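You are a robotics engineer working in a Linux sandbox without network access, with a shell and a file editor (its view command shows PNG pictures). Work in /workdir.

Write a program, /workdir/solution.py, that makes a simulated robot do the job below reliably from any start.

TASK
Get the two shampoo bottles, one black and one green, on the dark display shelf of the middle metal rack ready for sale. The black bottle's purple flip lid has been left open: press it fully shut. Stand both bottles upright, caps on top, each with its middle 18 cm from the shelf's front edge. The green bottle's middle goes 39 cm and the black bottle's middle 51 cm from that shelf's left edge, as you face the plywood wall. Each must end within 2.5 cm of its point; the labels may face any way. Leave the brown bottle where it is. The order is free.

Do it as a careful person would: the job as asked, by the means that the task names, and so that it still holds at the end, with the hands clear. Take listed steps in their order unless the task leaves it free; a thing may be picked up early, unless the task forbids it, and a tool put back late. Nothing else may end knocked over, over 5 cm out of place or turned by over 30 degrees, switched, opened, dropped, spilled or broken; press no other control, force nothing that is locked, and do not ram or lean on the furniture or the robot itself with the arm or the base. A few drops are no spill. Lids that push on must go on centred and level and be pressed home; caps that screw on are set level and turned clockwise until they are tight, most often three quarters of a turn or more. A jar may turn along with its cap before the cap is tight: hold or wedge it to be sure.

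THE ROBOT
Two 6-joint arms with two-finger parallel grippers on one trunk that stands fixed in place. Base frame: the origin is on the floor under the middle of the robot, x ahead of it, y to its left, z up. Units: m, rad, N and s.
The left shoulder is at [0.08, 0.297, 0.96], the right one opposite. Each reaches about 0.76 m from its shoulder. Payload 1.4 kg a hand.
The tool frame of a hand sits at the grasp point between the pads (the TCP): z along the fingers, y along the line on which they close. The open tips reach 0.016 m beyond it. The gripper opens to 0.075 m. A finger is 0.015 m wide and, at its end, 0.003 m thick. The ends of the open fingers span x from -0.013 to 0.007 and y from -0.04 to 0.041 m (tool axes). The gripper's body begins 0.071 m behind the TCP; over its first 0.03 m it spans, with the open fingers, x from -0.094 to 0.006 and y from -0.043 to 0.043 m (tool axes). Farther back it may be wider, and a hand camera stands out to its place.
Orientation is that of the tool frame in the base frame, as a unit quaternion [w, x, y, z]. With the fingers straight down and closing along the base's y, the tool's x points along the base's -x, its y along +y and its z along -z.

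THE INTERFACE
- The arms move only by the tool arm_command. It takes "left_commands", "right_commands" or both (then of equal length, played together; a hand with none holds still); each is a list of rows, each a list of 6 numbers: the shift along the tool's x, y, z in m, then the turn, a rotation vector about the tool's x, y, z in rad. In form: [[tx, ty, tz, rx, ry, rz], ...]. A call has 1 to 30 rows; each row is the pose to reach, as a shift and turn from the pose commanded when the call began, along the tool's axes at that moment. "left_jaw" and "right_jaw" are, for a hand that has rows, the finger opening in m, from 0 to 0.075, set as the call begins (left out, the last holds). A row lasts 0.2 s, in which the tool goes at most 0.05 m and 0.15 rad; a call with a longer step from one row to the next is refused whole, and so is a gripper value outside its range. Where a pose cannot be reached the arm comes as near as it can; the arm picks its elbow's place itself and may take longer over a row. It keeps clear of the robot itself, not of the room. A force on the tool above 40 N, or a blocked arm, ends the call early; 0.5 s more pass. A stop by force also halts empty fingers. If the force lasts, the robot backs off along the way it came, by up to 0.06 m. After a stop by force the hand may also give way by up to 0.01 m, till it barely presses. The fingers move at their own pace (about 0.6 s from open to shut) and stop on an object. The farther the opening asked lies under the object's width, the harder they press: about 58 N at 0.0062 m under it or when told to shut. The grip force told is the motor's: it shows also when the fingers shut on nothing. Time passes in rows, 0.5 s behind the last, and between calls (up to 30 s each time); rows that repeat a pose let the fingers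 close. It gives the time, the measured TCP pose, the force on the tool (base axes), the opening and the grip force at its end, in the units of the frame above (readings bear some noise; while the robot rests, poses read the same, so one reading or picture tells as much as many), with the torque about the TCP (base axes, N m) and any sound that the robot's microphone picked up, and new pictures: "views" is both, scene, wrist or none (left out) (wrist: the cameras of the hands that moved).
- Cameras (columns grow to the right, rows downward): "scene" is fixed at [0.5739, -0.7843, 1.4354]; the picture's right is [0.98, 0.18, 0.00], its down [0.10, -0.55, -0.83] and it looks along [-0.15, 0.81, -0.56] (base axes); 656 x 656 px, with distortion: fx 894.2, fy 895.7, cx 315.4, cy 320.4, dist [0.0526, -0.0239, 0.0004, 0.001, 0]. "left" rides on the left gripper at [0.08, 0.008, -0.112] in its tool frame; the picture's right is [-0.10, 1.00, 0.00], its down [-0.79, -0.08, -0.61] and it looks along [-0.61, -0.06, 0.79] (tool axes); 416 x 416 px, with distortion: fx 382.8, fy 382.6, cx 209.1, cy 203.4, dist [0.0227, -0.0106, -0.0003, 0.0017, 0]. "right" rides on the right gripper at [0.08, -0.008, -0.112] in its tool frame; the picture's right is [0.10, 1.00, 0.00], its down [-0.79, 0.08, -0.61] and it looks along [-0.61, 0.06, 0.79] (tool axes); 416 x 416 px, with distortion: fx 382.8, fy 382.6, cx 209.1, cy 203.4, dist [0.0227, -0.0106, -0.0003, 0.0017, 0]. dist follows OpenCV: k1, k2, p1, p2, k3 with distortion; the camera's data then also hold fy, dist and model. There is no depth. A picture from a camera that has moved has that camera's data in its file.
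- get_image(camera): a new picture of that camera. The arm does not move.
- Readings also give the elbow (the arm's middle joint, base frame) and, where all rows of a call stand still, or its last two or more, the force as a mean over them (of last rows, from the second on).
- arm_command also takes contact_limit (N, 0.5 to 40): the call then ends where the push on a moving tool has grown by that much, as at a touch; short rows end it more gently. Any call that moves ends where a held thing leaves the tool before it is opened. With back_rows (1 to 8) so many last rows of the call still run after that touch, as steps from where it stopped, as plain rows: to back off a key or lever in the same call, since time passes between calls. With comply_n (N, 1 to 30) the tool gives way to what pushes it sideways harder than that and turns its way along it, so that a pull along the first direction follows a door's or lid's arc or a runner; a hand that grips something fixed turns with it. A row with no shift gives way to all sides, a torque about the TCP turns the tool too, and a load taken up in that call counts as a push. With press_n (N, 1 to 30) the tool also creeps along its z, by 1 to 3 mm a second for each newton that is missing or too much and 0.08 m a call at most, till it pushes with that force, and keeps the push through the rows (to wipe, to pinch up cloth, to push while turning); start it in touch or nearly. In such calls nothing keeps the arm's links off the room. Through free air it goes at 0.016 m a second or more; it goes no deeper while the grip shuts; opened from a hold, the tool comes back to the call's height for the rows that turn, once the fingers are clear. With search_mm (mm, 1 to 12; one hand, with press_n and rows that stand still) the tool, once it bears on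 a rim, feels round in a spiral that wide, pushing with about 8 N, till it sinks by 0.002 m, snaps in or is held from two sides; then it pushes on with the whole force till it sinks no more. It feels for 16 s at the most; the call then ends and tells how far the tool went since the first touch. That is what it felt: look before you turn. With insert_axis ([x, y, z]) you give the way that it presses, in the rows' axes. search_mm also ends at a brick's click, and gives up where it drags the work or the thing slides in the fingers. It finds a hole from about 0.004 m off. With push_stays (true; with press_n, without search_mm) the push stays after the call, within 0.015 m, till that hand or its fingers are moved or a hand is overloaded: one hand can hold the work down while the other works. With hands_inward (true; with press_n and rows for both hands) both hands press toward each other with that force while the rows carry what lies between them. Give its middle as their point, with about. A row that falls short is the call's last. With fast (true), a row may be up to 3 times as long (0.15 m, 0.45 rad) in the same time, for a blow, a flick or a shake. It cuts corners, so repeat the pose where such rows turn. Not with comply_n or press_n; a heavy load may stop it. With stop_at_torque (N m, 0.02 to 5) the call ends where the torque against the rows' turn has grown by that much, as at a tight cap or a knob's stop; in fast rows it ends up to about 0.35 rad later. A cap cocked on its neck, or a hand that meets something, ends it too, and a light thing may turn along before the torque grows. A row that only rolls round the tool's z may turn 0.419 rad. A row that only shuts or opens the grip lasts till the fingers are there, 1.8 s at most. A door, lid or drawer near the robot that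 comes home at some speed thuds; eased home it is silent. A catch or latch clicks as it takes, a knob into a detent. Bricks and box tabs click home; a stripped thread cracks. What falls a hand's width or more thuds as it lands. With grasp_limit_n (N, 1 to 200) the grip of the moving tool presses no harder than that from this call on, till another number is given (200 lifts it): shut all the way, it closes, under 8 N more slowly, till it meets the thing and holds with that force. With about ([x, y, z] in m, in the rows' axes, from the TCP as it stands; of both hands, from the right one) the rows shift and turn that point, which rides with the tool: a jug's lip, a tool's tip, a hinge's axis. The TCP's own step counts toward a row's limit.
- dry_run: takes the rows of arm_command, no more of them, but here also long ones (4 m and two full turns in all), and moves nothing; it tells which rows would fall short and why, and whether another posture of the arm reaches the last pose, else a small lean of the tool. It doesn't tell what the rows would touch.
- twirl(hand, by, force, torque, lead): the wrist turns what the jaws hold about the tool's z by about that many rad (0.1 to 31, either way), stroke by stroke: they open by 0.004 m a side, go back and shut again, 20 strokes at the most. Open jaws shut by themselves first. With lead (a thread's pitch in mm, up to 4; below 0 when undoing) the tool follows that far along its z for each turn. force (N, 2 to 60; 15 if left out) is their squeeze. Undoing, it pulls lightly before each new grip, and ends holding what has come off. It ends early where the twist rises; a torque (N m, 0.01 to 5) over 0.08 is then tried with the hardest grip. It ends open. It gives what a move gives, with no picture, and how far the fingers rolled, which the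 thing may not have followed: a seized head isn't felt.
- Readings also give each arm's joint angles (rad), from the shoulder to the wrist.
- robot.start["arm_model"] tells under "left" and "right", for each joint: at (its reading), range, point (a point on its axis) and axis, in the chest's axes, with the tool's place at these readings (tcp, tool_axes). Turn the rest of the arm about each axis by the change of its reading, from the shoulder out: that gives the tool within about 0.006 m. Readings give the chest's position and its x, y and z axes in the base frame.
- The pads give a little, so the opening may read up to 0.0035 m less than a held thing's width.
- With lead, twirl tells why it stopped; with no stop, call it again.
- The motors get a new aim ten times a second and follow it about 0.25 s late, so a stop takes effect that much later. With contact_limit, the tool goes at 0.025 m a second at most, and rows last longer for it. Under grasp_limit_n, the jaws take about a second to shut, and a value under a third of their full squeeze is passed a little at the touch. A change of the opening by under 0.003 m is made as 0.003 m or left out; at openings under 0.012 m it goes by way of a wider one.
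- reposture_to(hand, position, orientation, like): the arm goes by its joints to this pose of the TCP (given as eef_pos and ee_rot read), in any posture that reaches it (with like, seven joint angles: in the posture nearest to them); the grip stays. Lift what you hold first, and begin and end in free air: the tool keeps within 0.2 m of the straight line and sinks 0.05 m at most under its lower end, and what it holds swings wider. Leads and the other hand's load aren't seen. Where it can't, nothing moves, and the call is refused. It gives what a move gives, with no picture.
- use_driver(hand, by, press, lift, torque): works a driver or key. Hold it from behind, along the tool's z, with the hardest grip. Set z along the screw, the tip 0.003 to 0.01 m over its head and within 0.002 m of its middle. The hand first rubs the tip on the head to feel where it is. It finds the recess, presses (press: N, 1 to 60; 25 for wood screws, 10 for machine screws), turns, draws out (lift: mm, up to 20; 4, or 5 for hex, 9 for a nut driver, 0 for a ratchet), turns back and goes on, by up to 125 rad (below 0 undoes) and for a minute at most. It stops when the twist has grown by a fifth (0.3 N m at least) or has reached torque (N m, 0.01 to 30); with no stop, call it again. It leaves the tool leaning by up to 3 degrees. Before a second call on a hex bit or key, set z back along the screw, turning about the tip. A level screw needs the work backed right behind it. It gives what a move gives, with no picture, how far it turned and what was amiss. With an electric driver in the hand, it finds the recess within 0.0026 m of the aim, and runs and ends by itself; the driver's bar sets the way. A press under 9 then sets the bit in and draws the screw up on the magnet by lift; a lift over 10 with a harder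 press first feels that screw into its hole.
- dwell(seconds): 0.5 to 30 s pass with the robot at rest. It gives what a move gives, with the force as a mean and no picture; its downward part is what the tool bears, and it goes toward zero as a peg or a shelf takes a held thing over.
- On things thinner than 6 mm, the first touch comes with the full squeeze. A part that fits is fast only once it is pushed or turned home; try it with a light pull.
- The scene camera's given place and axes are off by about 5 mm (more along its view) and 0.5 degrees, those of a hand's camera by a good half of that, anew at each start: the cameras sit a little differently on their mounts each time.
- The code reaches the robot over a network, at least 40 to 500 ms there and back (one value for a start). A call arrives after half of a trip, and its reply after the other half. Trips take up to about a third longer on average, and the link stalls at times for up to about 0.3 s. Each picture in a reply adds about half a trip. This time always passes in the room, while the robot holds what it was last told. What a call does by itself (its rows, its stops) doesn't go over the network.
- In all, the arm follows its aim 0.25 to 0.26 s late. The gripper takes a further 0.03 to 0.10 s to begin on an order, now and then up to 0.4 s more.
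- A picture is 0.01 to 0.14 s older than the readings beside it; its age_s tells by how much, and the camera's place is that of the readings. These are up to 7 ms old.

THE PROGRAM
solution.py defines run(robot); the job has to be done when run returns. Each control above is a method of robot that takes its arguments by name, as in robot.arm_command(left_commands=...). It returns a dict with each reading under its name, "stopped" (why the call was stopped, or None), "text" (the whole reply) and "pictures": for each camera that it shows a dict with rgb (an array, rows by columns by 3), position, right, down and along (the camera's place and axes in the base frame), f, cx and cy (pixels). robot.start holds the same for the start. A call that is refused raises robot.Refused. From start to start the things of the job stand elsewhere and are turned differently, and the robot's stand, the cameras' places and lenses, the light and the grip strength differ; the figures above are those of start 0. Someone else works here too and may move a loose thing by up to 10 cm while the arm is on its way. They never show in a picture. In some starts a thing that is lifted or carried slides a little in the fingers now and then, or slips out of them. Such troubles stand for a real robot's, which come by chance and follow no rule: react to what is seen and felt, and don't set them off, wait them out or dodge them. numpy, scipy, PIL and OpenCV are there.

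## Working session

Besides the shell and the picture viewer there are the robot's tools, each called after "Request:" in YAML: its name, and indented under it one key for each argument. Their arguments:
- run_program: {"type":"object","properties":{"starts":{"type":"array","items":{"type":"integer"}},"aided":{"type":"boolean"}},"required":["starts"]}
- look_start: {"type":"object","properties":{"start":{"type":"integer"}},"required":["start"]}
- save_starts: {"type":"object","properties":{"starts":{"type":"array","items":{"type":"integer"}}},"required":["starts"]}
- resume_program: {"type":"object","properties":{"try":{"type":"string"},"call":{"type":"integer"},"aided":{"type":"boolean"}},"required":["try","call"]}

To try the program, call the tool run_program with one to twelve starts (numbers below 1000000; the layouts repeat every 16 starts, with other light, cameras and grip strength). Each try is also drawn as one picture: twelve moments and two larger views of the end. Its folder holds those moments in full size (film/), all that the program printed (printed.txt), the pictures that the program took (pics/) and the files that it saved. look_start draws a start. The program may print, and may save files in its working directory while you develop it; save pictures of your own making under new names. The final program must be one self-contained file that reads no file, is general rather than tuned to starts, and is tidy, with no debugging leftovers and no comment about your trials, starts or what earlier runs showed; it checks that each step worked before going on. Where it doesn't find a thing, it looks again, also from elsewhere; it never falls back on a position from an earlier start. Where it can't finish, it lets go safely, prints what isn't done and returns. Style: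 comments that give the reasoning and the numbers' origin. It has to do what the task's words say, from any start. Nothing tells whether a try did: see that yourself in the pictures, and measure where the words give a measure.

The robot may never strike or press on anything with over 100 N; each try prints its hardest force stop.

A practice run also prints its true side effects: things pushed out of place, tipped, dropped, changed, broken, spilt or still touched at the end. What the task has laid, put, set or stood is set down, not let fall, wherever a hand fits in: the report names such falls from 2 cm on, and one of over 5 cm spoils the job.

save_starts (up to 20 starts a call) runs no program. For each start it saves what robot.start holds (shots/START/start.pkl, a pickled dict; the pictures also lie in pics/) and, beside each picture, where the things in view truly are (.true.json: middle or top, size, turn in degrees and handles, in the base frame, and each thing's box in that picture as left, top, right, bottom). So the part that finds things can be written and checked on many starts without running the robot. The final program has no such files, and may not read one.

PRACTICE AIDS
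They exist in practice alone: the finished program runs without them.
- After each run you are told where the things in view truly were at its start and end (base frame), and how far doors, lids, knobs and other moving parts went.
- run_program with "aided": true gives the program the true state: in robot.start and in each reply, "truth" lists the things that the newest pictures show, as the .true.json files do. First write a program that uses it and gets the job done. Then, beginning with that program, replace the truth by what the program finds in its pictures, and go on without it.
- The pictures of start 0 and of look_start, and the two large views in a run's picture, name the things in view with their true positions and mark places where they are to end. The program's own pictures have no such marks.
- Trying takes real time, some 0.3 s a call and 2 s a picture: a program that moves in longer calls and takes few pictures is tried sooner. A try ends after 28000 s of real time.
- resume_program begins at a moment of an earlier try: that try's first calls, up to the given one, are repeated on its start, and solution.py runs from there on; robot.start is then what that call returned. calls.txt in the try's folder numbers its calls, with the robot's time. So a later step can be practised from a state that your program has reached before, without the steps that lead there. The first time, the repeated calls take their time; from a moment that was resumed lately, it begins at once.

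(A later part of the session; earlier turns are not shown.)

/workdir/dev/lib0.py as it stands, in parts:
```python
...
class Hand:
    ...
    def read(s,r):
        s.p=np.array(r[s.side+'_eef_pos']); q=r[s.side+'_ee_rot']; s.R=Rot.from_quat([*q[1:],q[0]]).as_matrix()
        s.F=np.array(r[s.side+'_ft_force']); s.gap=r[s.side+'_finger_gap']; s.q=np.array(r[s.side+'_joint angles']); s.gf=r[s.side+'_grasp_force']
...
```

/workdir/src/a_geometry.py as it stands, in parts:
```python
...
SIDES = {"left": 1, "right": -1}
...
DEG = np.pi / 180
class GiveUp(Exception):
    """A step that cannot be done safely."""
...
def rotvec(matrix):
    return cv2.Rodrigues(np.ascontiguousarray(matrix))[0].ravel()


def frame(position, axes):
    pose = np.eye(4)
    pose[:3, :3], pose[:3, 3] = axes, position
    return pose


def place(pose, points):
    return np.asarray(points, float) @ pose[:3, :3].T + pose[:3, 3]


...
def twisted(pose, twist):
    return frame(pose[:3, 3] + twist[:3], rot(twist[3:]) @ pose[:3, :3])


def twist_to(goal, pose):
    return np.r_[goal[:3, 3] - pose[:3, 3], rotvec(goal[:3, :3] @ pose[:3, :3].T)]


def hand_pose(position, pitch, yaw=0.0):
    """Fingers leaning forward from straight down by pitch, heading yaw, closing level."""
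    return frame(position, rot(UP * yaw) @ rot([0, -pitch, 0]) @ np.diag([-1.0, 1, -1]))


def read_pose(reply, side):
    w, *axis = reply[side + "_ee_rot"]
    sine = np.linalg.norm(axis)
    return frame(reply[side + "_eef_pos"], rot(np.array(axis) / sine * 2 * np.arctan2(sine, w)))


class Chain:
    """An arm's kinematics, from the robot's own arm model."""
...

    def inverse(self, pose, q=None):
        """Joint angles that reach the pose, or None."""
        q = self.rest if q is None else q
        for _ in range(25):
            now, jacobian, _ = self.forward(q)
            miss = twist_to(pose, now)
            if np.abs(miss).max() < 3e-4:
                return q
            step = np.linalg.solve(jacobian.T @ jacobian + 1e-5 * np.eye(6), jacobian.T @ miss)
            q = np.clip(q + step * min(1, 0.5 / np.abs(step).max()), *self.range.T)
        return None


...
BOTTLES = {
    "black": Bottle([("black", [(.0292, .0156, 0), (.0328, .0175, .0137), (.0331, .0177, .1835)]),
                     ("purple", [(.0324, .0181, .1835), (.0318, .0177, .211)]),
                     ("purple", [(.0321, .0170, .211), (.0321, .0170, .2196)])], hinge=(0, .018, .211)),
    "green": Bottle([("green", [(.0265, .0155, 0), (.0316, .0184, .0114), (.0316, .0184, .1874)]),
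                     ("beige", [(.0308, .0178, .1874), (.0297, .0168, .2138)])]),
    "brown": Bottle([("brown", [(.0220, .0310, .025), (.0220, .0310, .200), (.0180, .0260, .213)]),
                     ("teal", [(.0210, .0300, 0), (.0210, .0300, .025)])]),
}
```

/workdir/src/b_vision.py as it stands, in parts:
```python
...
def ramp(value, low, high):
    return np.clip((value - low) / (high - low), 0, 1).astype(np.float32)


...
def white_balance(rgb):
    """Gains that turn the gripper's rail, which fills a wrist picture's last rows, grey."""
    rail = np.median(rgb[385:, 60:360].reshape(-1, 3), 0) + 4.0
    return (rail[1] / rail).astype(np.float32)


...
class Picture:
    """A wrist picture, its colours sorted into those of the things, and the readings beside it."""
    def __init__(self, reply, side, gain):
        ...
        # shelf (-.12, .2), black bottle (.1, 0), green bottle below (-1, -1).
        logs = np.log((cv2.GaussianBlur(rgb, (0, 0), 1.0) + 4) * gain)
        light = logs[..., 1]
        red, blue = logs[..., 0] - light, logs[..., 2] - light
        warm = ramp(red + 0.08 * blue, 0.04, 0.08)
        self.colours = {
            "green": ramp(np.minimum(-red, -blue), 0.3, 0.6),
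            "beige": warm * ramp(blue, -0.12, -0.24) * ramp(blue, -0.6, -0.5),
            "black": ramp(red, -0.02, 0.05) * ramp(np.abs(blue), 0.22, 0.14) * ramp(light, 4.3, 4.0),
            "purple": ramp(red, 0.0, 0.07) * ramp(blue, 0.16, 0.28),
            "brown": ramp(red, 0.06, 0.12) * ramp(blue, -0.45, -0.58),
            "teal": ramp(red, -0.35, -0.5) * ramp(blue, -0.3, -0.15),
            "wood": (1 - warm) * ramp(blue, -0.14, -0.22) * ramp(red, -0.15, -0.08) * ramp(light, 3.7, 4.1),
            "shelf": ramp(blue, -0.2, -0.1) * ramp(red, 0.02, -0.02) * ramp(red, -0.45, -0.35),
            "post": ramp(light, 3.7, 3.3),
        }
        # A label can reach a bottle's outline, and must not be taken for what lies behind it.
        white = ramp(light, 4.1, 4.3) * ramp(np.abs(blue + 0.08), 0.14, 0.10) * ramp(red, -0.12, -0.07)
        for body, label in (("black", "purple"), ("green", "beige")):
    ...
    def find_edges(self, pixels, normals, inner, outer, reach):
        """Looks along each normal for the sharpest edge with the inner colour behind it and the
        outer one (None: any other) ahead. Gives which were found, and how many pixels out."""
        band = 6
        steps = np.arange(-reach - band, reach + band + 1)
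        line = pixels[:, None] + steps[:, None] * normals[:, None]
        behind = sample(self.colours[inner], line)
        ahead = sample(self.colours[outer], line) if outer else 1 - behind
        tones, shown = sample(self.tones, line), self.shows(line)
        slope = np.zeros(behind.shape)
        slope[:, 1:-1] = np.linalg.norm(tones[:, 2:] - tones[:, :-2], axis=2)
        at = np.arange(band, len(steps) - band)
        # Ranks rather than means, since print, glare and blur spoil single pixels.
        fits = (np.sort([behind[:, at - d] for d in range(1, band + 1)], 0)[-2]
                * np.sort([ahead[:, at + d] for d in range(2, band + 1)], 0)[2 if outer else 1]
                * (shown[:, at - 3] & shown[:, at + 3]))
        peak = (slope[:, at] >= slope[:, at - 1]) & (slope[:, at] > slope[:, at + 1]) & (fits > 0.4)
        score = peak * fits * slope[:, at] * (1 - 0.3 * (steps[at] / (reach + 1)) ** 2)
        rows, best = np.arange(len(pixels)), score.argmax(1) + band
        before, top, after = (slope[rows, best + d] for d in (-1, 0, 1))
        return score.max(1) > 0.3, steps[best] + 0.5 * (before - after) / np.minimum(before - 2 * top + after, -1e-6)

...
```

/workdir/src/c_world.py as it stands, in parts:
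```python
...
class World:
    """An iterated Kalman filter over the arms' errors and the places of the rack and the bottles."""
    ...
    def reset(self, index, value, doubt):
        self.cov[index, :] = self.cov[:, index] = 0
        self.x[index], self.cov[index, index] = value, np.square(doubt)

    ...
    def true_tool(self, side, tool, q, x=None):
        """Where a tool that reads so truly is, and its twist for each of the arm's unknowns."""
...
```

View /workdir/tmp/w.png

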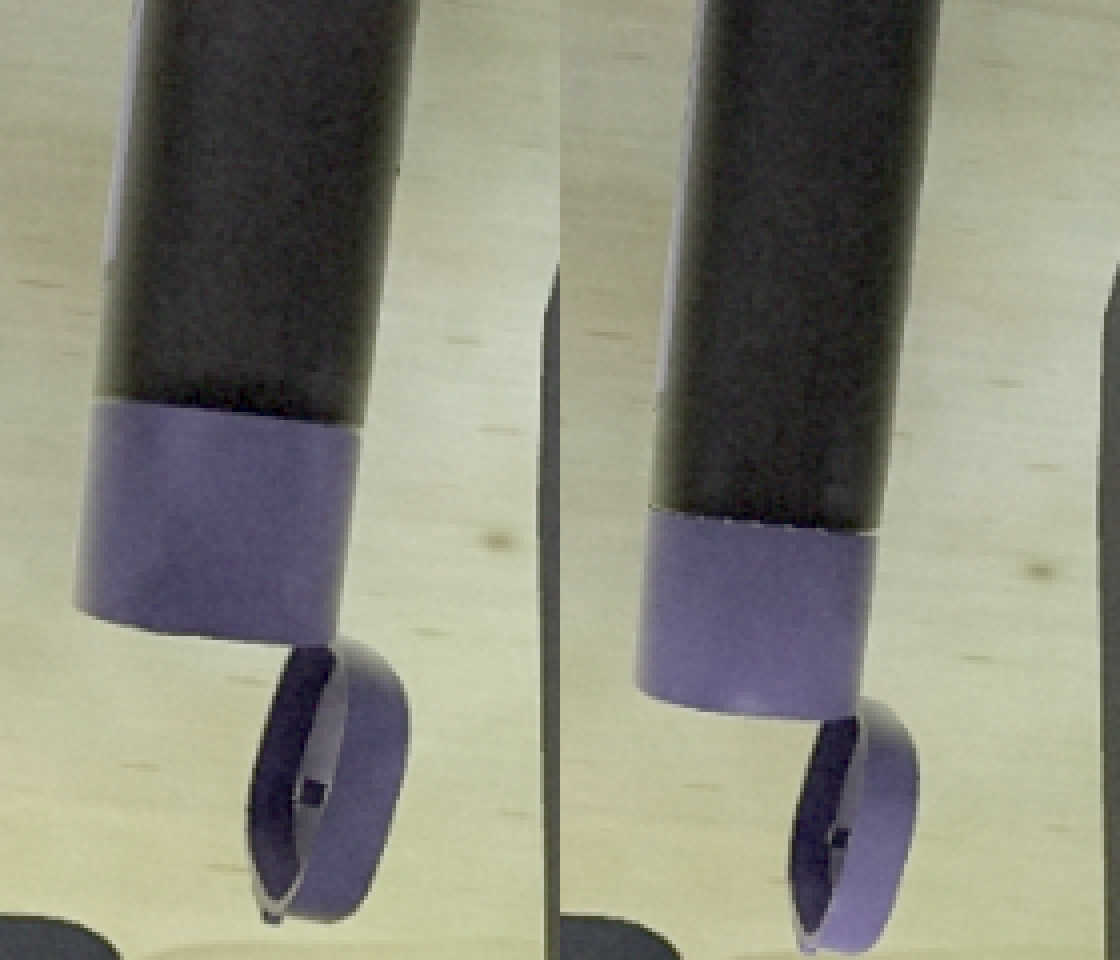

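```bash
cd /workdir; python3 - <<'EOF'
s=open('src/b_vision.py').read()
s=s.replace('''            "black": ramp(red, -0.02, 0.05) * ramp(np.abs(blue), 0.22, 0.14) * ramp(light, 4.3, 4.0),
            "purple": ramp(red, 0.0, 0.07) * ramp(blue, 0.16, 0.28),
''','''            # Both gloss at their outlines and take on some of the plywood's yellow there.
            "black": ramp(red + 0.1 * np.abs(blue), -0.01, 0.05) * ramp(np.abs(blue + 0.12), 0.34, 0.26) * ramp(light, 4.1, 3.7),
            "purple": ramp(red, 0.01, 0.06) * ramp(blue + 0.25 * ramp(light, 4.0, 4.3), 0.16, 0.28),
''')
s=s.replace("band = 6\n","band = 10\n")
s=s.replace("for d in range(2, band + 1)], 0)[2 if outer else 1]","for d in range(2, 7)], 0)[2 if outer else 1]")
s=s.replace("for d in range(1, band + 1)], 0)[-2]","for d in range(1, 7 if outer else band + 1)], 0)[-2]")
open('src/b_vision.py','w').write(s)
s=open('src/a_geometry.py').read()
s=s.replace('''[(.0220, .0310, .025), (.0220, .0310, .200)''','''[(.0220, .0310, .016), (.0220, .0310, .200)''').replace("(.0210, .0300, .025)","(.0210, .0300, .016)")
open('src/a_geometry.py','w').write(s)
EOF
for s in 11 2 3; do python3 tmp/rep.py $s | awk 'NR<=2 || NR%3==0'; echo; done;  python3 tmp/show.py 2 1 12 14 15 21 33
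```

```text
1 r 0.2s rk[ 26.4 -15.4   3. ] 0.3 lid80 | r0:52/52 r2:37/37 J[0, 0, 0]
18 l 0.3s rk[22.7  1.5 -2. ] 0.1 bla[-2.6 -5. ] 0 gre[-1.1 -2.1] -0 bro[ 0.3 -2.3] 0 lid78 | bro:63/78 gre:73/83 bla:88/97 r0:23/23 r1:51/51 J[2, 1, 0]
2 r 0.3s rk[20.4  6.9 -2.9] 0.2 bla[-1.8 -5.6] 1 gre[-0.6 -2.7] -0 bro[ 0.3 -2.4] 0 lid78 | r0:16/22 J[0, 0, 0]
20 l 0.3s rk[3.5 6.8 0. ] -0.6 bla[-0.8 -4.8] -0 gre[-0.1 -2.5] -1 bro[ 0.3 -2.1] 0 lid78 | gre:48/54 bla:88/92 r0:39/44 J[0, 0, 0]
6 r 0.2s rk[1.9 3.9 0.1] 0.0 bla[ 0.7 -1.3] -0 gre[ 0.9 -0.8] -1 bro[ 0.4 -1. ] 1 lid80 | gre:96/108 bla:129/158 r0:26/28 J[0, 0, 0]
9 r 0.1s rk[1.9 0.2 4.4] 0.1 bla[0.3 0.5] -0 gre[0.5 1.1] -0 bro[ 0.7 -0.1] 1 lid80 | gre:62/64 bla:133/148 r0:21/22 J[0, 2, 0]
12 r 0.2s rk[ 0.9 -1.4  3. ] 0.1 bla[0.5 0.3] -0 gre[0.7 1.1] -0 bro[ 0.7 -0.1] 1 lid80 | gre:87/99 bla:108/128 r0:44/44 r1:7/8 J[3, 0, 0]
15 r 0.1s rk[ 0.8 -0.9  1.9] 0.1 bla[0.5 0.1] -0 gre[0.8 0.7] -0 bro[-0.8 -0.1] 0 lid80 | bro:37/40 gre:44/60 bla:137/182 r0:50/53 J[2, 4, 1]
21 l 0.2s rk[ 0.7 -1.5  0.5] -0.1 bla[0.5 0.2] -0 gre[0.8 0.7] -1 bro[-0.9 -0.1] 0 lid80 | gre:87/103 bla:117/135 r0:48/54 J[0, 0, 0]
24 l 0.1s rk[ 1.4 -0.7 -0.1] -0.3 bla[ 0.2 -0.3] -0 gre[0.4 0.2] -1 bro[-0.  1.] 1 lid80 | bro:51/64 gre:114/120 bla:76/106 r0:20/22 r1:7/10 J[1, 0, 0]
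27 l 0.1s rk[ 1.   0.8 -0. ] -0.3 bla[-0.1 -0.6] -0 gre[ 0. -0.] -1 bro[-0.2  0.9] 1 lid80 | bro:60/99 gre:113/119 bla:59/75 r0:23/27 J[0, 1, 0]
30 l 0.1s rk[1.9 1.3 0.1] -0.3 bla[-0.4 -0.8] -0 gre[-0.1 -0.3] -1 bro[0.  0.6] 1 lid80 | bro:79/104 gre:130/137 bla:54/65 r0:32/33 r1:28/29 J[2, 0, 2]
33 l 0.3s rk[2.2 3.9 0.3] -0.1 bla[-0.7 -1.9] -0 gre[-0.5 -1.3] -1 bro[ 0.3 -0.2] 1 lid80 | bro:82/106 gre:130/138 r0:28/44 r1:36/36 J[0, 1, 4]

1 r 0.2s rk[50.  -7.4  1.8] 0.1 bla[-25.2  21.4] 1 lid80 | bla:42/58 r0:59/60 r2:5/17 J[1, 0, 0]
18 l 0.3s rk[29.3  3.5 -2.4] 0.9 bla[-17.2  13.9] 1 gre[-9.  -7.3] 1 lid80 | gre:67/68 r0:24/36 r1:49/50 J[0, 2, 0]
2 r 0.1s rk[18.7  5.9 -2.9] 1.1 bla[-14.   10.7] 1 gre[-4.9 -5.7] 0 lid80 | bla:34/36 r0:46/46 J[0, 0, 0]
20 l 0.1s rk[-4.8  7.4 -0.1] 0.4 bla[-1.7 -3.8] 1 gre[ 0.4 -2.2] -0 lid79 | bla:47/56 gre:89/93 r0:33/34 r1:4/4 J[1, 0, 0]
6 r 0.3s rk[-7.9  8.4  0.3] 0.1 bla[-0.9 -3.7] 0 gre[-0.5 -3.2] -0 lid80 | bla:147/161 gre:27/28 r0:28/33 J[0, 0, 0]
9 r 0.2s rk[-7.8  8.9  0.4] 0.1 bla[-1.1 -3.8] -0 gre[-0.8 -3.5] 0 lid80 | bla:151/160 gre:42/42 r0:21/27 J[1, 1, 0]
12 r 0.1s rk[-9.3  4.6  0.2] -0.0 bla[-1.5 -2. ] -0 gre[-1.1 -1.7] 0 lid80 | bla:77/114 gre:95/97 r0:48/48 r1:6/6 J[1, 2, 0]
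15 r 0.1s rk[-8.4  4.  -0.6] 0.1 bla[-1.6 -1.8] -0 gre[-1.2 -1.4] 0 lid80 | bla:148/186 r0:48/51 J[3, 0, 0]
21 l 0.1s rk[-9.6  3.4 -2. ] 0.0 bla[-1.4 -1.3] -0 gre[-0.9 -0.9] 0 lid80 | bla:77/94 gre:95/103 r0:46/50 r1:5/5 J[0, 0, 0]
24 l 0.1s rk[-10.5   3.8  -1.7] 0.2 bla[-1.3 -0.9] 0 gre[-1.  -0.6] 0 bro[-0.6  0.1] -0 lid80 | bla:53/70 gre:119/131 bro:57/77 r0:12/13 J[0, 0, 1]
27 l 0.2s rk[-10.5   5.2  -1.8] 0.2 bla[-1.7 -1.3] 0 gre[-1.4 -0.9] 0 bro[-0.8 -0.2] 0 lid80 | gre:121/130 bro:75/99 r0:22/22 J[0, 0, 0]
30 l 0.1s rk[-10.1   6.2  -0.8] 0.2 bla[-2. -2.] 0 gre[-1.7 -1.3] 0 bro[-0.6 -0.7] 0 lid80 | bla:36/47 gre:137/161 bro:74/97 r0:38/38 r1:21/22 J[0, 3, 1]
33 l 0.1s rk[-10.7   6.9  -1.4] 0.1 bla[-2.3 -3. ] -0 gre[-2.  -2.2] -0 bro[-0.4 -1.4] 1 lid80 | bla:27/31 gre:138/162 bro:89/118 r0:34/40 r1:32/33 J[0, 1, 1]

1 r 0.2s rk[ 8.9 -5.7  0.8] 0.5 bla[1.2 0.4] 0 lid80 | bla:102/110 r0:54/54 r2:48/48 J[0, 0, 0]
18 l 0.3s rk[ 6.7 -6.5  0. ] 0.0 bla[ 2.3 -0.5] 0 gre[-5.4 -1.3] 0 lid80 | gre:77/81 r0:33/38 r1:42/43 J[0, 0, 0]
2 r 0.2s rk[ 8.  -6.2  1. ] -0.1 bla[1.6 0.6] 0 gre[-6.1 -1.8] 0 lid80 | bla:27/29 r0:43/43 r2:9/9 J[0, 0, 0]
20 l 0.1s rk[ 1.9 -3.   1.3] -0.0 bla[ 1.6 -0.5] 0 gre[0.1 0.3] 0 bro[0.  0.5] -0 lid80 | bro:64/88 gre:89/92 bla:0/3 r0:32/32 J[0, 0, 0]
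6 r 0.3s rk[ 3.6 -3.   0.3] 0.1 bla[0.6 0.4] 0 gre[0.4 0.7] 0 bro[0.1 0.9] -0 lid80 | gre:66/69 bla:139/146 r0:29/38 J[0, 0, 0]
9 r 0.2s rk[ 3.4 -3.6  0.4] 0.1 bla[0.5 0.7] 0 gre[0.5 0.7] 0 bro[0.1 0.9] -0 lid80 | gre:101/109 bla:144/148 r0:27/28 J[0, 0, 0]
12 r 0.2s rk[ 2.1 -4.4 -0.5] 0.1 bla[0.5 0.8] 0 gre[0.7 0.7] 0 bro[0.1 1.4] -0 lid80 | gre:99/111 bla:69/88 r0:59/59 J[1, 0, 0]
15 r 0.1s rk[ 2.6 -3.7 -2.3] 0.3 bla[0.4 0.8] 1 gre[0.6 0.4] 0 bro[-0.4  1.2] -0 lid80 | bro:46/58 gre:50/61 bla:160/177 r0:48/51 J[1, 1, 0]
21 l 0.2s rk[ 2.1 -4.4 -3.4] 0.3 bla[0.7 1.3] 1 gre[0.9 1.1] 0 bro[-0.2  1.7] -0 lid80 | gre:89/94 bla:84/98 r0:35/37 J[0, 0, 0]
24 l 0.1s rk[ 0.4 -3.5 -2.6] 0.3 bla[0.7 1.3] 1 gre[0.8 1.2] 0 bro[-0.6  1.1] 0 lid80 | bro:83/96 gre:125/131 bla:68/90 r0:22/22 J[1, 1, 1]
27 l 0.2s rk[ 0.7 -3.  -2.1] 0.3 bla[0.4 1.1] 0 gre[0.3 1. ] 0 bro[-0.7  0.8] 0 lid80 | gre:122/130 bro:68/83 r0:31/31 J[0, 0, 0]
30 l 0.1s rk[ 0.9 -2.6 -1.5] 0.2 bla[0.2 0.9] 0 gre[0.1 0.8] -0 bro[-0.8  0.5] 0 lid80 | bro:60/85 gre:149/164 bla:39/58 r0:39/40 J[1, 0, 0]
33 l 0.1s rk[ 0.4 -2.8 -2.9] 0.2 bla[0.1 1.2] 0 gre[0.1 1.2] 0 bro[-0.9  0.7] 0 lid80 | bro:69/90 gre:124/164 bla:38/56 r0:33/49 J[0, 0, 0]
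```

View /workdir/tmp/w.png

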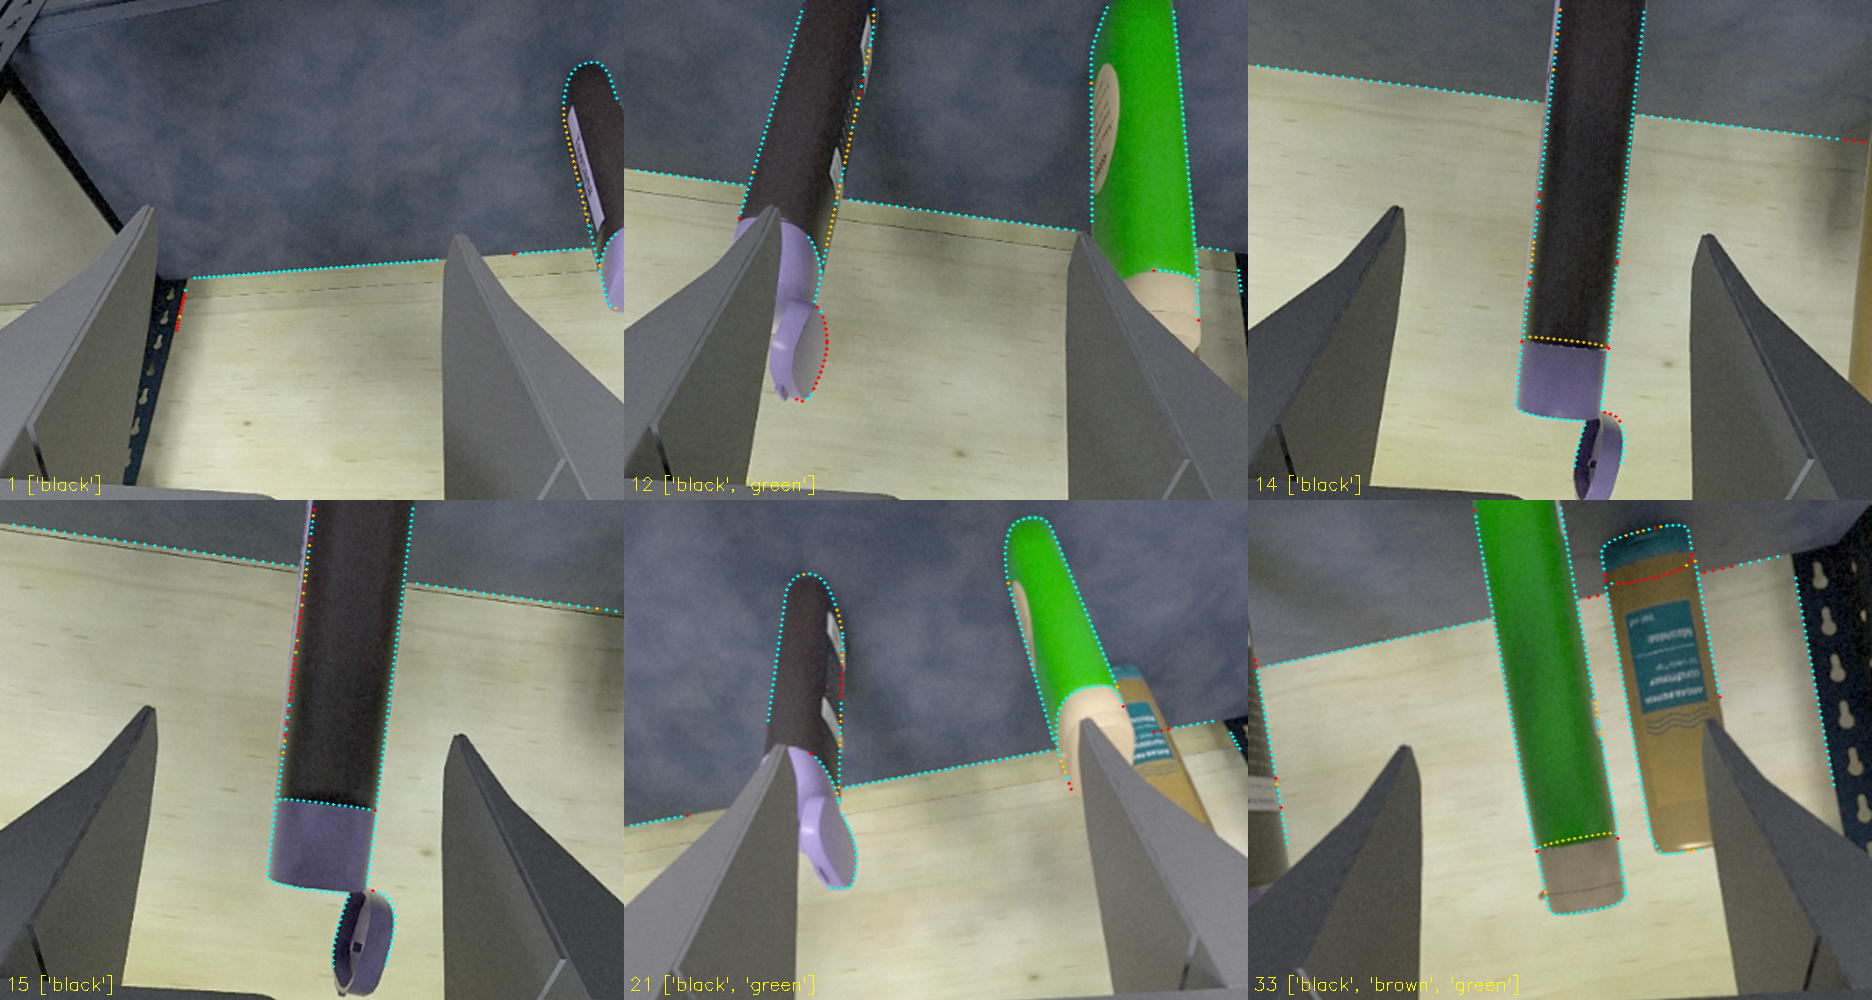

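```bash
cd /workdir; cat > src/d_hands.py <<'EOF'


# ---------------------------------------------------------------------------- the hands

WIDE = 0.075                    # the fingers' full opening
TIP = np.array([0, 0, 0.016])   # the end of the shut fingers, in the tool frame
FAST, SLOW, CREEP = 0.025, 0.008, 0.003  # m for each row of 0.2 s


def between(first, second, step):
    """Poses on the straight way, the second one last. A turn of 4 rad counts as 1 m."""
    way = twist_to(second, first)
    count = max(1, int(np.ceil(max(np.linalg.norm(way[:3]), np.linalg.norm(way[3:]) / 4) / step)))
    return [twisted(first, way * (k + 1) / count) for k in range(count)]


class Stopped(Exception):
    """A call that the robot ended early."""


class Hand:
    """One arm: what it was told, what it reads, and how to bring it to a true pose."""

    def __init__(self, robot, world, side):
        self.robot, self.world, self.side, self.chain = robot, world, side, world.chains[side]
        self.gain = white_balance(robot.start["pictures"][side]["rgb"])
        self.read(robot.start)
        self.aim = self.reading
        self.lead = np.zeros(6)  # by how much the aim has to lie beyond the goal: friction and sag

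    def read(self, reply):
        self.reply, self.reading = reply, read_pose(reply, self.side)
        self.q = np.array(reply[self.side + "_joint angles"])[Chain.JOINTS]
        self.opening = reply[self.side + "_finger_gap"]

    @property
    def pose(self):
        return self.world.true_tool(self.side, self.reading, self.q)[0]

    def solve(self, goal, q=None):
        """The reading and the joint angles at which the tool truly has this pose, or None twice."""
        reading = goal
        for _ in range(3):
            q = self.chain.inverse(reading, q, strict=False)
            reading = twisted(reading, twist_to(goal, self.world.true_tool(self.side, reading, q)[0]))
        q = self.chain.inverse(reading, q)
        return (None, None) if q is None else (reading, q)

    def send(self, aims, opening=None, **options):
        """Plays aims as rows, 30 to a call. The options' pictures are taken after the last."""
        for first in range(0, len(aims), 30):
            part, back = aims[first:first + 30], np.linalg.inv(self.aim)
            call = {self.side + "_commands": [[*map(float, place(back, aim[:3, 3])), *map(float, rotvec((back @ aim)[:3, :3]))]
                                              for aim in part], **options}
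            if opening is not None:
                call[self.side + "_jaw"] = float(opening)
            if first + 30 < len(aims):
                call.pop("views", None)
            self.read(self.robot.arm_command(**call))
            self.aim = part[-1]
            if self.reply["stopped"]:
                self.aim, self.lead = self.reading, np.zeros(6)
                raise Stopped(self.reply["stopped"])

    def rows_through(self, goals, step):
        aims = [self.aim]
        for goal in goals:
            reading = self.solve(goal, self.q)[0]
            if reading is None:
                raise GiveUp(f"the {self.side} hand cannot reach {goal[:3, 3].round(2)}")
            aims += between(aims[-1], twisted(reading, self.lead), step)
        return aims[1:]

    def go(self, *goals, step=FAST, opening=None):
        self.send(self.rows_through(goals, step), opening)

    def trim(self, goal, tolerance=0.0015, tries=2):
        """Friction and load leave the soft arm short of its goal; this leads the aim on till it is there."""
        for _ in range(tries):
            miss = twist_to(goal, self.pose)
            if np.linalg.norm(miss[:3]) < tolerance and np.linalg.norm(miss[3:]) < 8 * tolerance:
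                break
            reading = self.solve(goal, self.q)[0]
            if reading is None or np.linalg.norm(self.lead[:3] + miss[:3]) > 0.04:
                break
            self.lead = self.lead + twist_to(reading, self.reading)
            self.go(goal, step=SLOW)

    def look(self, *goals, step=FAST, opening=None):
        """Goes through the goals, lets the arm's swing die down and takes a picture into the world."""
        aims = self.rows_through(goals, step)
        self.send(aims + [(aims or [self.aim])[-1]] * 3, opening, views="wrist")
        return self.world.see(Picture(self.reply, self.side, self.gain))
EOF
python3 - <<'EOF'
s=open('/workdir/src/a_geometry.py').read()
s=s.replace('''    def inverse(self, pose, q=None):
        """Joint angles that reach the pose, or None."""''','''    def inverse(self, pose, q=None, strict=True):
        """Joint angles that reach the pose; else None or, if not strict, the nearest ones."""''')
s=s.replace('''*self.range.T)
        return None''','''*self.range.T)
        return None if strict else q''')
open('/workdir/src/a_geometry.py','w').write(s)
EOF
cat > src/wrap.py <<'EOF'


# ======== development wrapper (not part of the final program)
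import pickle, time, traceback
np.set_printoptions(precision=1, suppress=True, linewidth=200)
LOG = []
def things(r):
    out = {}
    for o in r.get('truth') or []:
        n = o['name']
        if n == 'shampoo bottle': n = 'black' if max(o['size']) > 0.209 else 'green'
        elif n == 'conditioner bottle': n = 'brown'
        elif 'shelf' in n: n = 'shelf'
        elif n == 'flip lid': n = 'blacklid' if o['pivot'][2] > 0.809 else 'greenlid'
        out[n] = o
    return out
class Spy:
    def __init__(s, robot):
        s.r = robot; s.start = robot.start; s.Refused = robot.Refused; LOG.append(('start', {}, robot.start)); s.T = things(robot.start); s.n = 0
    def __getattr__(s, name):
        f = getattr(s.r, name)
        def g(**kw):
            r = f(**kw); s.n += 1; LOG.append((name, kw, r)); s.T.update(things(r))
            if r.get('stopped') or r.get('heard'): print(f'  #{s.n} t={r.get("time_s")} STOP={r.get("stopped")} heard={r.get("heard")}')
            return r
        return g
_see = World.see
def see(W, pic):
    pre = pickle.dumps((W.x, W.cov, W.last, W.known))
    seen = _see(W, pic); LOG.append(('see', pic.side, (pre, W.x.copy(), set(W.known), seen))); T = SPY.T
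    rk = W.pose('rack'); s = ''
    o = np.array(T['shelf']['top']) + [-.178, .001, 0] if 'shelf' in T else None
    for n in BOTTLES:
        if n in seen:
            p = place(np.linalg.inv(rk), W.pose(n) @ [0, 0, .105, 1])[:3] if 0 else place(np.linalg.inv(rk) @ W.pose(n), [0, 0, BOTTLES[n].rings[0][-1, 2] * 0 + .105])
            s += f" {n[:3]}{(p[:2] * 1000).round().astype(int)}y{W.x[AT[n][5]] / DEG:.0f}"
            if n in T and o is not None: s += f"e{(p - (np.array(T[n]['centre']) - o))[:2] * 1000}"
    d = {}
    for (n, p), c in W.support.items():
        k = n[:3] if n != 'rack' else f'r{p}'; d[k] = d.get(k, 0) + c
    print(f"#{SPY.n} see {pic.side[0]}{s} lid{W.x[AT['black'][6]] / DEG:.0f}/{T.get('blacklid', {}).get('now')} |", ' '.join(f'{k}:{c[0]}/{c[1]}' for k, c in d.items() if c[1]), 'J', [int(W.jumps[n]) for n in BOTTLES])
    return seen
World.see = see
def note(tag, hand=None, name=None):
    T = SPY.T; s = f'#{SPY.n} {tag}'
    if hand is not None: s += f" p{hand.pose[:3, 3] * 1000} lead{hand.lead[:3] * 1000}{hand.lead[3:] / DEG} F{np.array(hand.reply[hand.side + '_ft_force'])} gap{hand.opening * 1000:.1f}"
    if name in T: s += f" T{np.array(T[name]['centre']) * 1000} tilt{T[name].get('tilt')} turn{T[name].get('turn')} lid{T.get('blacklid', {}).get('now')}"
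    print(s)
_run = run
def run(robot):
    global SPY
    SPY = Spy(robot); t = time.time()
    try: _run(SPY)
    except Exception: print(traceback.format_exc())
    pickle.dump(LOG, open('log.pkl', 'wb'))
    print('calls', SPY.n, 'pictures', sum(l[0] == 'see' for l in LOG), 'real', round(time.time() - t))
EOF
cat > dev/e7.py <<'EOF'
def run(robot):
    world=World({s:Chain(robot.start,s) for s in SIDES}); world.reset(AT['black'][[6]],80*DEG,.3)
    H={s:Hand(robot,world,s) for s in SIDES}
    for s,sg in SIDES.items():
        h=H[s]; h.go(frame([0.24,h.pose[1,3],1.0],h.pose[:3,:3]))
    for pitch,yaw in ((20,17),(38,0),(12,-25)):
        for s,sg in SIDES.items():
            H[s].look(hand_pose([0.24,sg*0.2,0.98],pitch*DEG,sg*yaw*DEG))
    print(robot.dry_run(left_commands=[[0,0,0.1,0,0,0],[0,0,0.6,0,0,0]]))
    print(robot.dry_run(left_commands=[[0,0,0.01,0,0,0]]))
EOF
cat > mk.sh <<'EOF'
#!/bin/bash
# usage: mk.sh extra.py... ; builds a development solution.py
cd /workdir; cat src/[a-d]_*.py "$@" src/wrap.py > solution.py; python3 -m py_compile solution.py
EOF
chmod +x mk.sh; ./mk.sh dev/e7.py
```

```text
(no output)
```

Request:
run_program:
  starts: [16,17,18,20,21,22,24,26,28,30,31,25]
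  aided: true

```text
start 16: the program ran to its end; ended at 19 s after 10 calls; force stops 0; side effects: none; picture: runs/011_start16/film.png
truly, at the start (base frame, m): flip lid middle [0.511, 0.094, 0.83], turned to 80.0 degrees (shut 0.0, open 165.0); shampoo bottle middle [0.511, 0.075, 0.705], turned 0.0 degrees; middle rack display shelf top [0.578, 0.0, 0.6], turned -90.0 degrees; shampoo bottle middle [0.48, 0.314, 0.703], turned 0.0 degrees; flip lid middle [0.48, 0.314, 0.81], turned to -0.0 degrees (shut 0.0, open 165.0)
truly, at the end (base frame, m): flip lid middle [0.511, 0.094, 0.83], turned to 80.0 degrees (shut 0.0, open 165.0); shampoo bottle middle [0.511, 0.075, 0.705], turned 0.0 degrees; middle rack display shelf top [0.578, 0.0, 0.6], turned -90.0 degrees; shampoo bottle middle [0.48, 0.314, 0.703], turned 0.0 degrees; flip lid middle [0.48, 0.314, 0.81], turned to -0.0 degrees (shut 0.0, open 165.0)
truly, parts that move: flip lid turns from 0 (shut) to 165 (open) degrees: 80 at the start, 80 to 80 on the way, 80 at the end; flip lid turns from 0 (shut) to 165 (open) degrees: -0 at the start, -0 to -0 on the way, -0 at the end
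#3 see l bla[110  74]y-0e[-1.5  0.4] gre[ 81 315]y-0e[0.6 2.4] lid80/80.0 | bla:90/101 gre:94/96 r0:29/30 r1:35/35 J [3, 0, 0]
#4 see r lid80/80.0 | r0:50/50 r2:46/46 J [0, 0, 0]
#5 see l bla[111  74]y0e[-0.4 -0.3] gre[ 81 314]y-0e[0.6 1.1] bro[205 414]y0 lid79/80.0 | bla:85/91 bro:42/75 gre:69/74 r0:64/64 r1:10/12 J [0, 0, 0]
#6 see r bla[111  74]y0e[-0.4  0.1] lid79/80.0 | bla:30/34 r0:81/81 r2:28/29 J [0, 0, 0]
#7 see l bla[111  74]y0e[-0.5  0.4] gre[ 81 314]y-0e[0.7 1.2] lid79/80.0 | gre:60/63 bla:93/97 r0:46/47 J [0, 0, 0]
#8 see r bla[111  75]y0e[-0.3  0.7] lid79/80.0 | bla:42/54 r0:53/53 J [0, 0, 0]
{'stopped': None, 'text': 'every row is in reach', 'every row is in reach': '', 'truth': [{'name': 'flip lid', 'centre': [0.511, 0.094, 0.83], 'handles': [[0.511, 0.087, 0.849]], 'moves': 'turns', 'axis': [-1.0, 0.0, 0.0], 'pivot': [0.511, 0.093, 0.811], 'now': 80.0, 'shut_open': [0.0, 165.0]}, {'name': 'shampoo bottle', 'centre': [0.511, 0.075, 0.705], 'size': [0.067, 0.038, 0.211], 'yaw': 0.0, 'tilt': 0, 'foot_top_z': [0.6, 0.811]}, {'name': 'middle rack display shelf', 'top': [0.578, 0.0, 0.6], 'size': [0.815, 0.327], 'yaw': -90.0}, {'name': 'shampoo bottle', 'centre': [0.48, 0.314, 0.703], 'size': [0.063, 0.036, 0.206], 'yaw': 0.0, 'tilt': 0, 'foot_top_z': [0.6, 0.806]}, {'name': 'flip lid', 'centre': [0.48, 0.314, 0.81], 'handles': [[0.48, 0.294, 0.807]], 'moves': 'turns', 'axis': [-1.0, 0.0, 0.0], 'pivot': [0.48, 0.332, 0.806], 'now': -0.0, 'shut_open': [0.0, 165.0]}], 'pictures': {}}
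{'stopped': None, 'text': 'every row is in reach', 'every row is in reach': '', 'truth': [{'name': 'flip lid', 'centre': [0.511, 0.094, 0.83], 'handles': [[0.511, 0.087, 0.849]], 'moves': 'turns', 'axis': [-1.0, 0.0, 0.0], 'pivot': [0.511, 0.093, 0.811], 'now': 80.0, 'shut_open': [0.0, 165.0]}, {'name': 'shampoo bottle', 'centre': [0.511, 0.075, 0.705], 'size': [0.067, 0.038, 0.211], 'yaw': 0.0, 'tilt': 0, 'foot_top_z': [0.6, 0.811]}, {'name': 'middle rack display shelf', 'top': [0.578, 0.0, 0.6], 'size': [0.815, 0.327], 'yaw': -90.0}, {'name': 'shampoo bottle', 'centre': [0.48, 0.314, 0.703], 'size': [0.063, 0.036, 0.206], 'yaw': 0.0, 'tilt': 0, 'foot_top_z': [0.6, 0.806]}, {'name': 'flip lid', 'centre': [0.48, 0.314, 0.81], 'handles': [[0.48, 0.294, 0.807]], 'moves': 'turns', 'axis': [-1.0, 0.0, 0.0], 'pivot': [0.48, 0.332, 0.806], 'now': -0.0, 'shut_open': [0.0, 165.0]}], 'pictures': {}}
calls 10 pictures 6 real 16

start 17: the program ran to its end; ended at 21 s after 10 calls; force stops 0; side effects: none; picture: runs/011_start17/film.png
truly, at the start (base frame, m): flip lid middle [0.463, -0.06, 0.83], turned to 80.0 degrees (shut 0.0, open 165.0); shampoo bottle middle [0.463, -0.079, 0.705], turned 0.0 degrees; middle rack display shelf top [0.578, -0.051, 0.6], turned -90.0 degrees; shampoo bottle middle [0.44, 0.093, 0.703], turned 0.0 degrees; flip lid middle [0.44, 0.093, 0.81], turned to -0.0 degrees (shut 0.0, open 165.0)
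truly, at the end (base frame, m): flip lid middle [0.463, -0.06, 0.83], turned to 80.0 degrees (shut 0.0, open 165.0); shampoo bottle middle [0.463, -0.079, 0.705], turned 0.0 degrees; middle rack display shelf top [0.578, -0.051, 0.6], turned -90.0 degrees; shampoo bottle middle [0.44, 0.093, 0.703], turned 0.0 degrees; flip lid middle [0.44, 0.093, 0.81], turned to -0.0 degrees (shut 0.0, open 165.0)
truly, parts that move: flip lid turns from 0 (shut) to 165 (open) degrees: 80 at the start, 80 to 80 on the way, 80 at the end; flip lid turns from 0 (shut) to 165 (open) degrees: -0 at the start, -0 to -0 on the way, -0 at the end
J [5, 0, 0]
#5 see l gre[ 37 140]y0e[-2.5 -2.5] bro[202 251]y0 lid79/80.0 | gre:68/72 bro:83/99 r0:52/52 r1:21/21 J [0, 0, 0]
#6 see r bla[ 59 -26]y0e[-3.6  3.4] lid80/80.0 | bla:86/101 r0:77/77 r2:40/41 J [0, 0, 0]
#7 see l gre[ 38 141]y-0e[-2.  -2.3] lid80/80.0 | gre:93/96 r0:55/57 J [0, 0, 0]
#8 see r bla[ 59 -26]y-0e[-3.7  3.1] lid80/80.0 | bla:101/115 r0:44/45 J [0, 0, 0]
{'stopped': None, 'text': "left hand would fall short: row 2 (row 2: the arm would meet the robot's body; short by 0.378 m and 0.0 rad; another posture of the arm reaches the last pose)", 'left hand would fall short': "row 2 (row 2: the arm would meet the robot's body; short by 0.378 m and 0.0 rad; another posture of the arm reaches the last pose)", 'truth': [{'name': 'flip lid', 'centre': [0.463, -0.06, 0.83], 'handles': [[0.463, -0.067, 0.849]], 'moves': 'turns', 'axis': [-1.0, 0.0, 0.0], 'pivot': [0.463, -0.061, 0.811], 'now': 80.0, 'shut_open': [0.0, 165.0]}, {'name': 'shampoo bottle', 'centre': [0.463, -0.079, 0.705], 'size': [0.067, 0.038, 0.211], 'yaw': 0.0, 'tilt': 0, 'foot_top_z': [0.6, 0.811]}, {'name': 'middle rack display shelf', 'top': [0.578, -0.051, 0.6],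 'size': [0.815, 0.327], 'yaw': -90.0}, {'name': 'shampoo bottle', 'centre': [0.44, 0.093, 0.703], 'size': [0.063, 0.036, 0.206], 'yaw': 0.0, 'tilt': 0, 'foot_top_z': [0.6, 0.806]}, {'name': 'flip lid', 'centre': [0.44, 0.093, 0.81], 'handles': [[0.44, 0.073, 0.807]], 'moves': 'turns', 'axis': [-1.0, 0.0, 0.0], 'pivot': [0.44, 0.111, 0.806], 'now': -0.0, 'shut_open': [0.0, 165.0]}], 'pictures': {}}
{'stopped': None, 'text': 'every row is in reach', 'every row is in reach': '', 'truth': [{'name': 'flip lid', 'centre': [0.463, -0.06, 0.83], 'handles': [[0.463, -0.067, 0.849]], 'moves': 'turns', 'axis': [-1.0, 0.0, 0.0], 'pivot': [0.463, -0.061, 0.811], 'now': 80.0, 'shut_open': [0.0, 165.0]}, {'name': 'shampoo bottle', 'centre': [0.463, -0.079, 0.705], 'size': [0.067, 0.038, 0.211], 'yaw': 0.0, 'tilt': 0, 'foot_top_z': [0.6, 0.811]}, {'name': 'middle rack display shelf', 'top': [0.578, -0.051, 0.6], 'size': [0.815, 0.327], 'yaw': -90.0}, {'name': 'shampoo bottle', 'centre': [0.44, 0.093, 0.703], 'size': [0.063, 0.036, 0.206], 'yaw': 0.0, 'tilt': 0, 'foot_top_z': [0.6, 0.806]}, {'name': 'flip lid', 'centre': [0.44, 0.093, 0.81], 'handles': [[0.44, 0.073, 0.807]], 'moves': 'turns', 'axis': [-1.0, 0.0, 0.0], 'pivot': [0.44, 0.111, 0.806], 'now': -0.0, 'shut_open': [0.0, 165.0]}], 'pictures': {}}
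calls 10 pictures 6 real 17

start 18: the program ran to its end; ended at 18 s after 10 calls; force stops 0; side effects: none; picture: runs/011_start18/film.png
truly, at the start (base frame, m): flip lid middle [0.485, -0.028, 0.83], turned to 80.0 degrees (shut 0.0, open 165.0); shampoo bottle middle [0.485, -0.047, 0.705], turned 0.0 degrees; middle rack display shelf top [0.528, -0.101, 0.6], turned -90.0 degrees; shampoo bottle middle [0.476, 0.121, 0.703], turned 0.0 degrees; flip lid middle [0.476, 0.121, 0.81], turned to -0.0 degrees (shut 0.0, open 165.0); conditioner bottle middle [0.623, 0.19, 0.706], turned -86.0 degrees
truly, at the end (base frame, m): flip lid middle [0.485, -0.028, 0.83], turned to 80.0 degrees (shut 0.0, open 165.0); shampoo bottle middle [0.485, -0.047, 0.705], turned 0.0 degrees; middle rack display shelf top [0.528, -0.101, 0.6], turned -90.0 degrees; shampoo bottle middle [0.476, 0.121, 0.703], turned 0.0 degrees; flip lid middle [0.476, 0.121, 0.81], turned to -0.0 degrees (shut 0.0, open 165.0)
truly, parts that move: flip lid turns from 0 (shut) to 165 (open) degrees: 80 at the start, 80 to 80 on the way, 80 at the end; flip lid turns from 0 (shut) to 165 (open) degrees: -0 at the start, -0 to -0 on the way, -0 at the end
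#3 see l gre[117 213]y0e[-8.9 -8.3] lid80/80.0 | gre:63/63 r0:30/40 r1:50/50 J [0, 0, 0]
#4 see r bla[119  47]y1e[-15.6  -6.5] lid80/80.0 | bla:42/62 r0:53/54 r2:0/36 J [1, 0, 0]
#5 see l bla[132  46]y1e[-2.6 -7.2] gre[122 217]y-1e[-4.  -3.7] bro[271 286]y0e[-1.6 -3.8] lid75/80.0 | bro:79/97 gre:74/79 bla:48/58 r0:39/39 r1:25/30 J [0, 0, 0]
#6 see r bla[134  49]y0e[-1.  -3.9] lid78/80.0 | bla:98/107 r0:79/79 r2:30/30 J [1, 0, 0]
#7 see l bla[134  49]y0e[-1.2 -3.5] gre[125 219]y-1e[-0.5 -1.9] lid78/80.0 | gre:88/95 bla:61/70 r0:36/36 r1:2/2 J [0, 0, 0]
#8 see r bla[134  50]y0e[-1.4 -3.1] lid78/80.0 | bla:98/112 r0:37/48 J [0, 0, 0]
{'stopped': None, 'text': 'every row is in reach', 'every row is in reach': '', 'truth': [{'name': 'flip lid', 'centre': [0.485, -0.028, 0.83], 'handles': [[0.485, -0.035, 0.849]], 'moves': 'turns', 'axis': [-1.0, 0.0, 0.0], 'pivot': [0.485, -0.029, 0.811], 'now': 80.0, 'shut_open': [0.0, 165.0]}, {'name': 'shampoo bottle', 'centre': [0.485, -0.047, 0.705], 'size': [0.067, 0.038, 0.211], 'yaw': 0.0, 'tilt': 0, 'foot_top_z': [0.6, 0.811]}, {'name': 'middle rack display shelf', 'top': [0.528, -0.101, 0.6], 'size': [0.815, 0.327], 'yaw': -90.0}, {'name': 'shampoo bottle', 'centre': [0.476, 0.121, 0.703], 'size': [0.063, 0.036, 0.206], 'yaw': 0.0, 'tilt': 0, 'foot_top_z': [0.6, 0.806]}, {'name': 'flip lid', 'centre': [0.476, 0.121, 0.81], 'handles': [[0.476, 0.101, 0.807]], 'moves': 'turns', 'axis': [-1.0, 0.0, 0.0], 'pivot': [0.476, 0.139, 0.806], 'now': -0.0, 'shut_open': [0.0, 165.0]}], 'pictures': {}}
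{'stopped': None, 'text': 'every row is in reach', 'every row is in reach': '', 'truth': [{'name': 'flip lid', 'centre': [0.485, -0.028, 0.83], 'handles': [[0.485, -0.035, 0.849]], 'moves': 'turns', 'axis': [-1.0, 0.0, 0.0], 'pivot': [0.485, -0.029, 0.811], 'now': 80.0, 'shut_open': [0.0, 165.0]}, {'name': 'shampoo bottle', 'centre': [0.485, -0.047, 0.705], 'size': [0.067, 0.038, 0.211], 'yaw': 0.0, 'tilt': 0, 'foot_top_z': [0.6, 0.811]}, {'name': 'middle rack display shelf', 'top': [0.528, -0.101, 0.6], 'size': [0.815, 0.327], 'yaw': -90.0}, {'name': 'shampoo bottle', 'centre': [0.476, 0.121, 0.703], 'size': [0.063, 0.036, 0.206], 'yaw': 0.0, 'tilt': 0, 'foot_top_z': [0.6, 0.806]}, {'name': 'flip lid', 'centre': [0.476, 0.121, 0.81], 'handles': [[0.476, 0.101, 0.807]], 'moves': 'turns', 'axis': [-1.0, 0.0, 0.0], 'pivot': [0.476, 0.139, 0.806], 'now': -0.0, 'shut_open': [0.0, 165.0]}], 'pictures': {}}
calls 10 pictures 6 real 16

start 20: the program ran to its end; ended at 21 s after 10 calls; force stops 0; side effects: none; picture: runs/011_start20/film.png
truly, at the start (base frame, m): flip lid middle [0.492, -0.074, 0.83], turned to 80.0 degrees (shut 0.0, open 165.0); shampoo bottle middle [0.492, -0.093, 0.705], turned 0.0 degrees; middle rack display shelf top [0.578, -0.001, 0.6], turned -90.0 degrees; shampoo bottle middle [0.462, 0.082, 0.703], turned 0.0 degrees; flip lid middle [0.462, 0.082, 0.81], turned to -0.0 degrees (shut 0.0, open 165.0); conditioner bottle middle [0.603, 0.145, 0.706], turned -86.0 degrees
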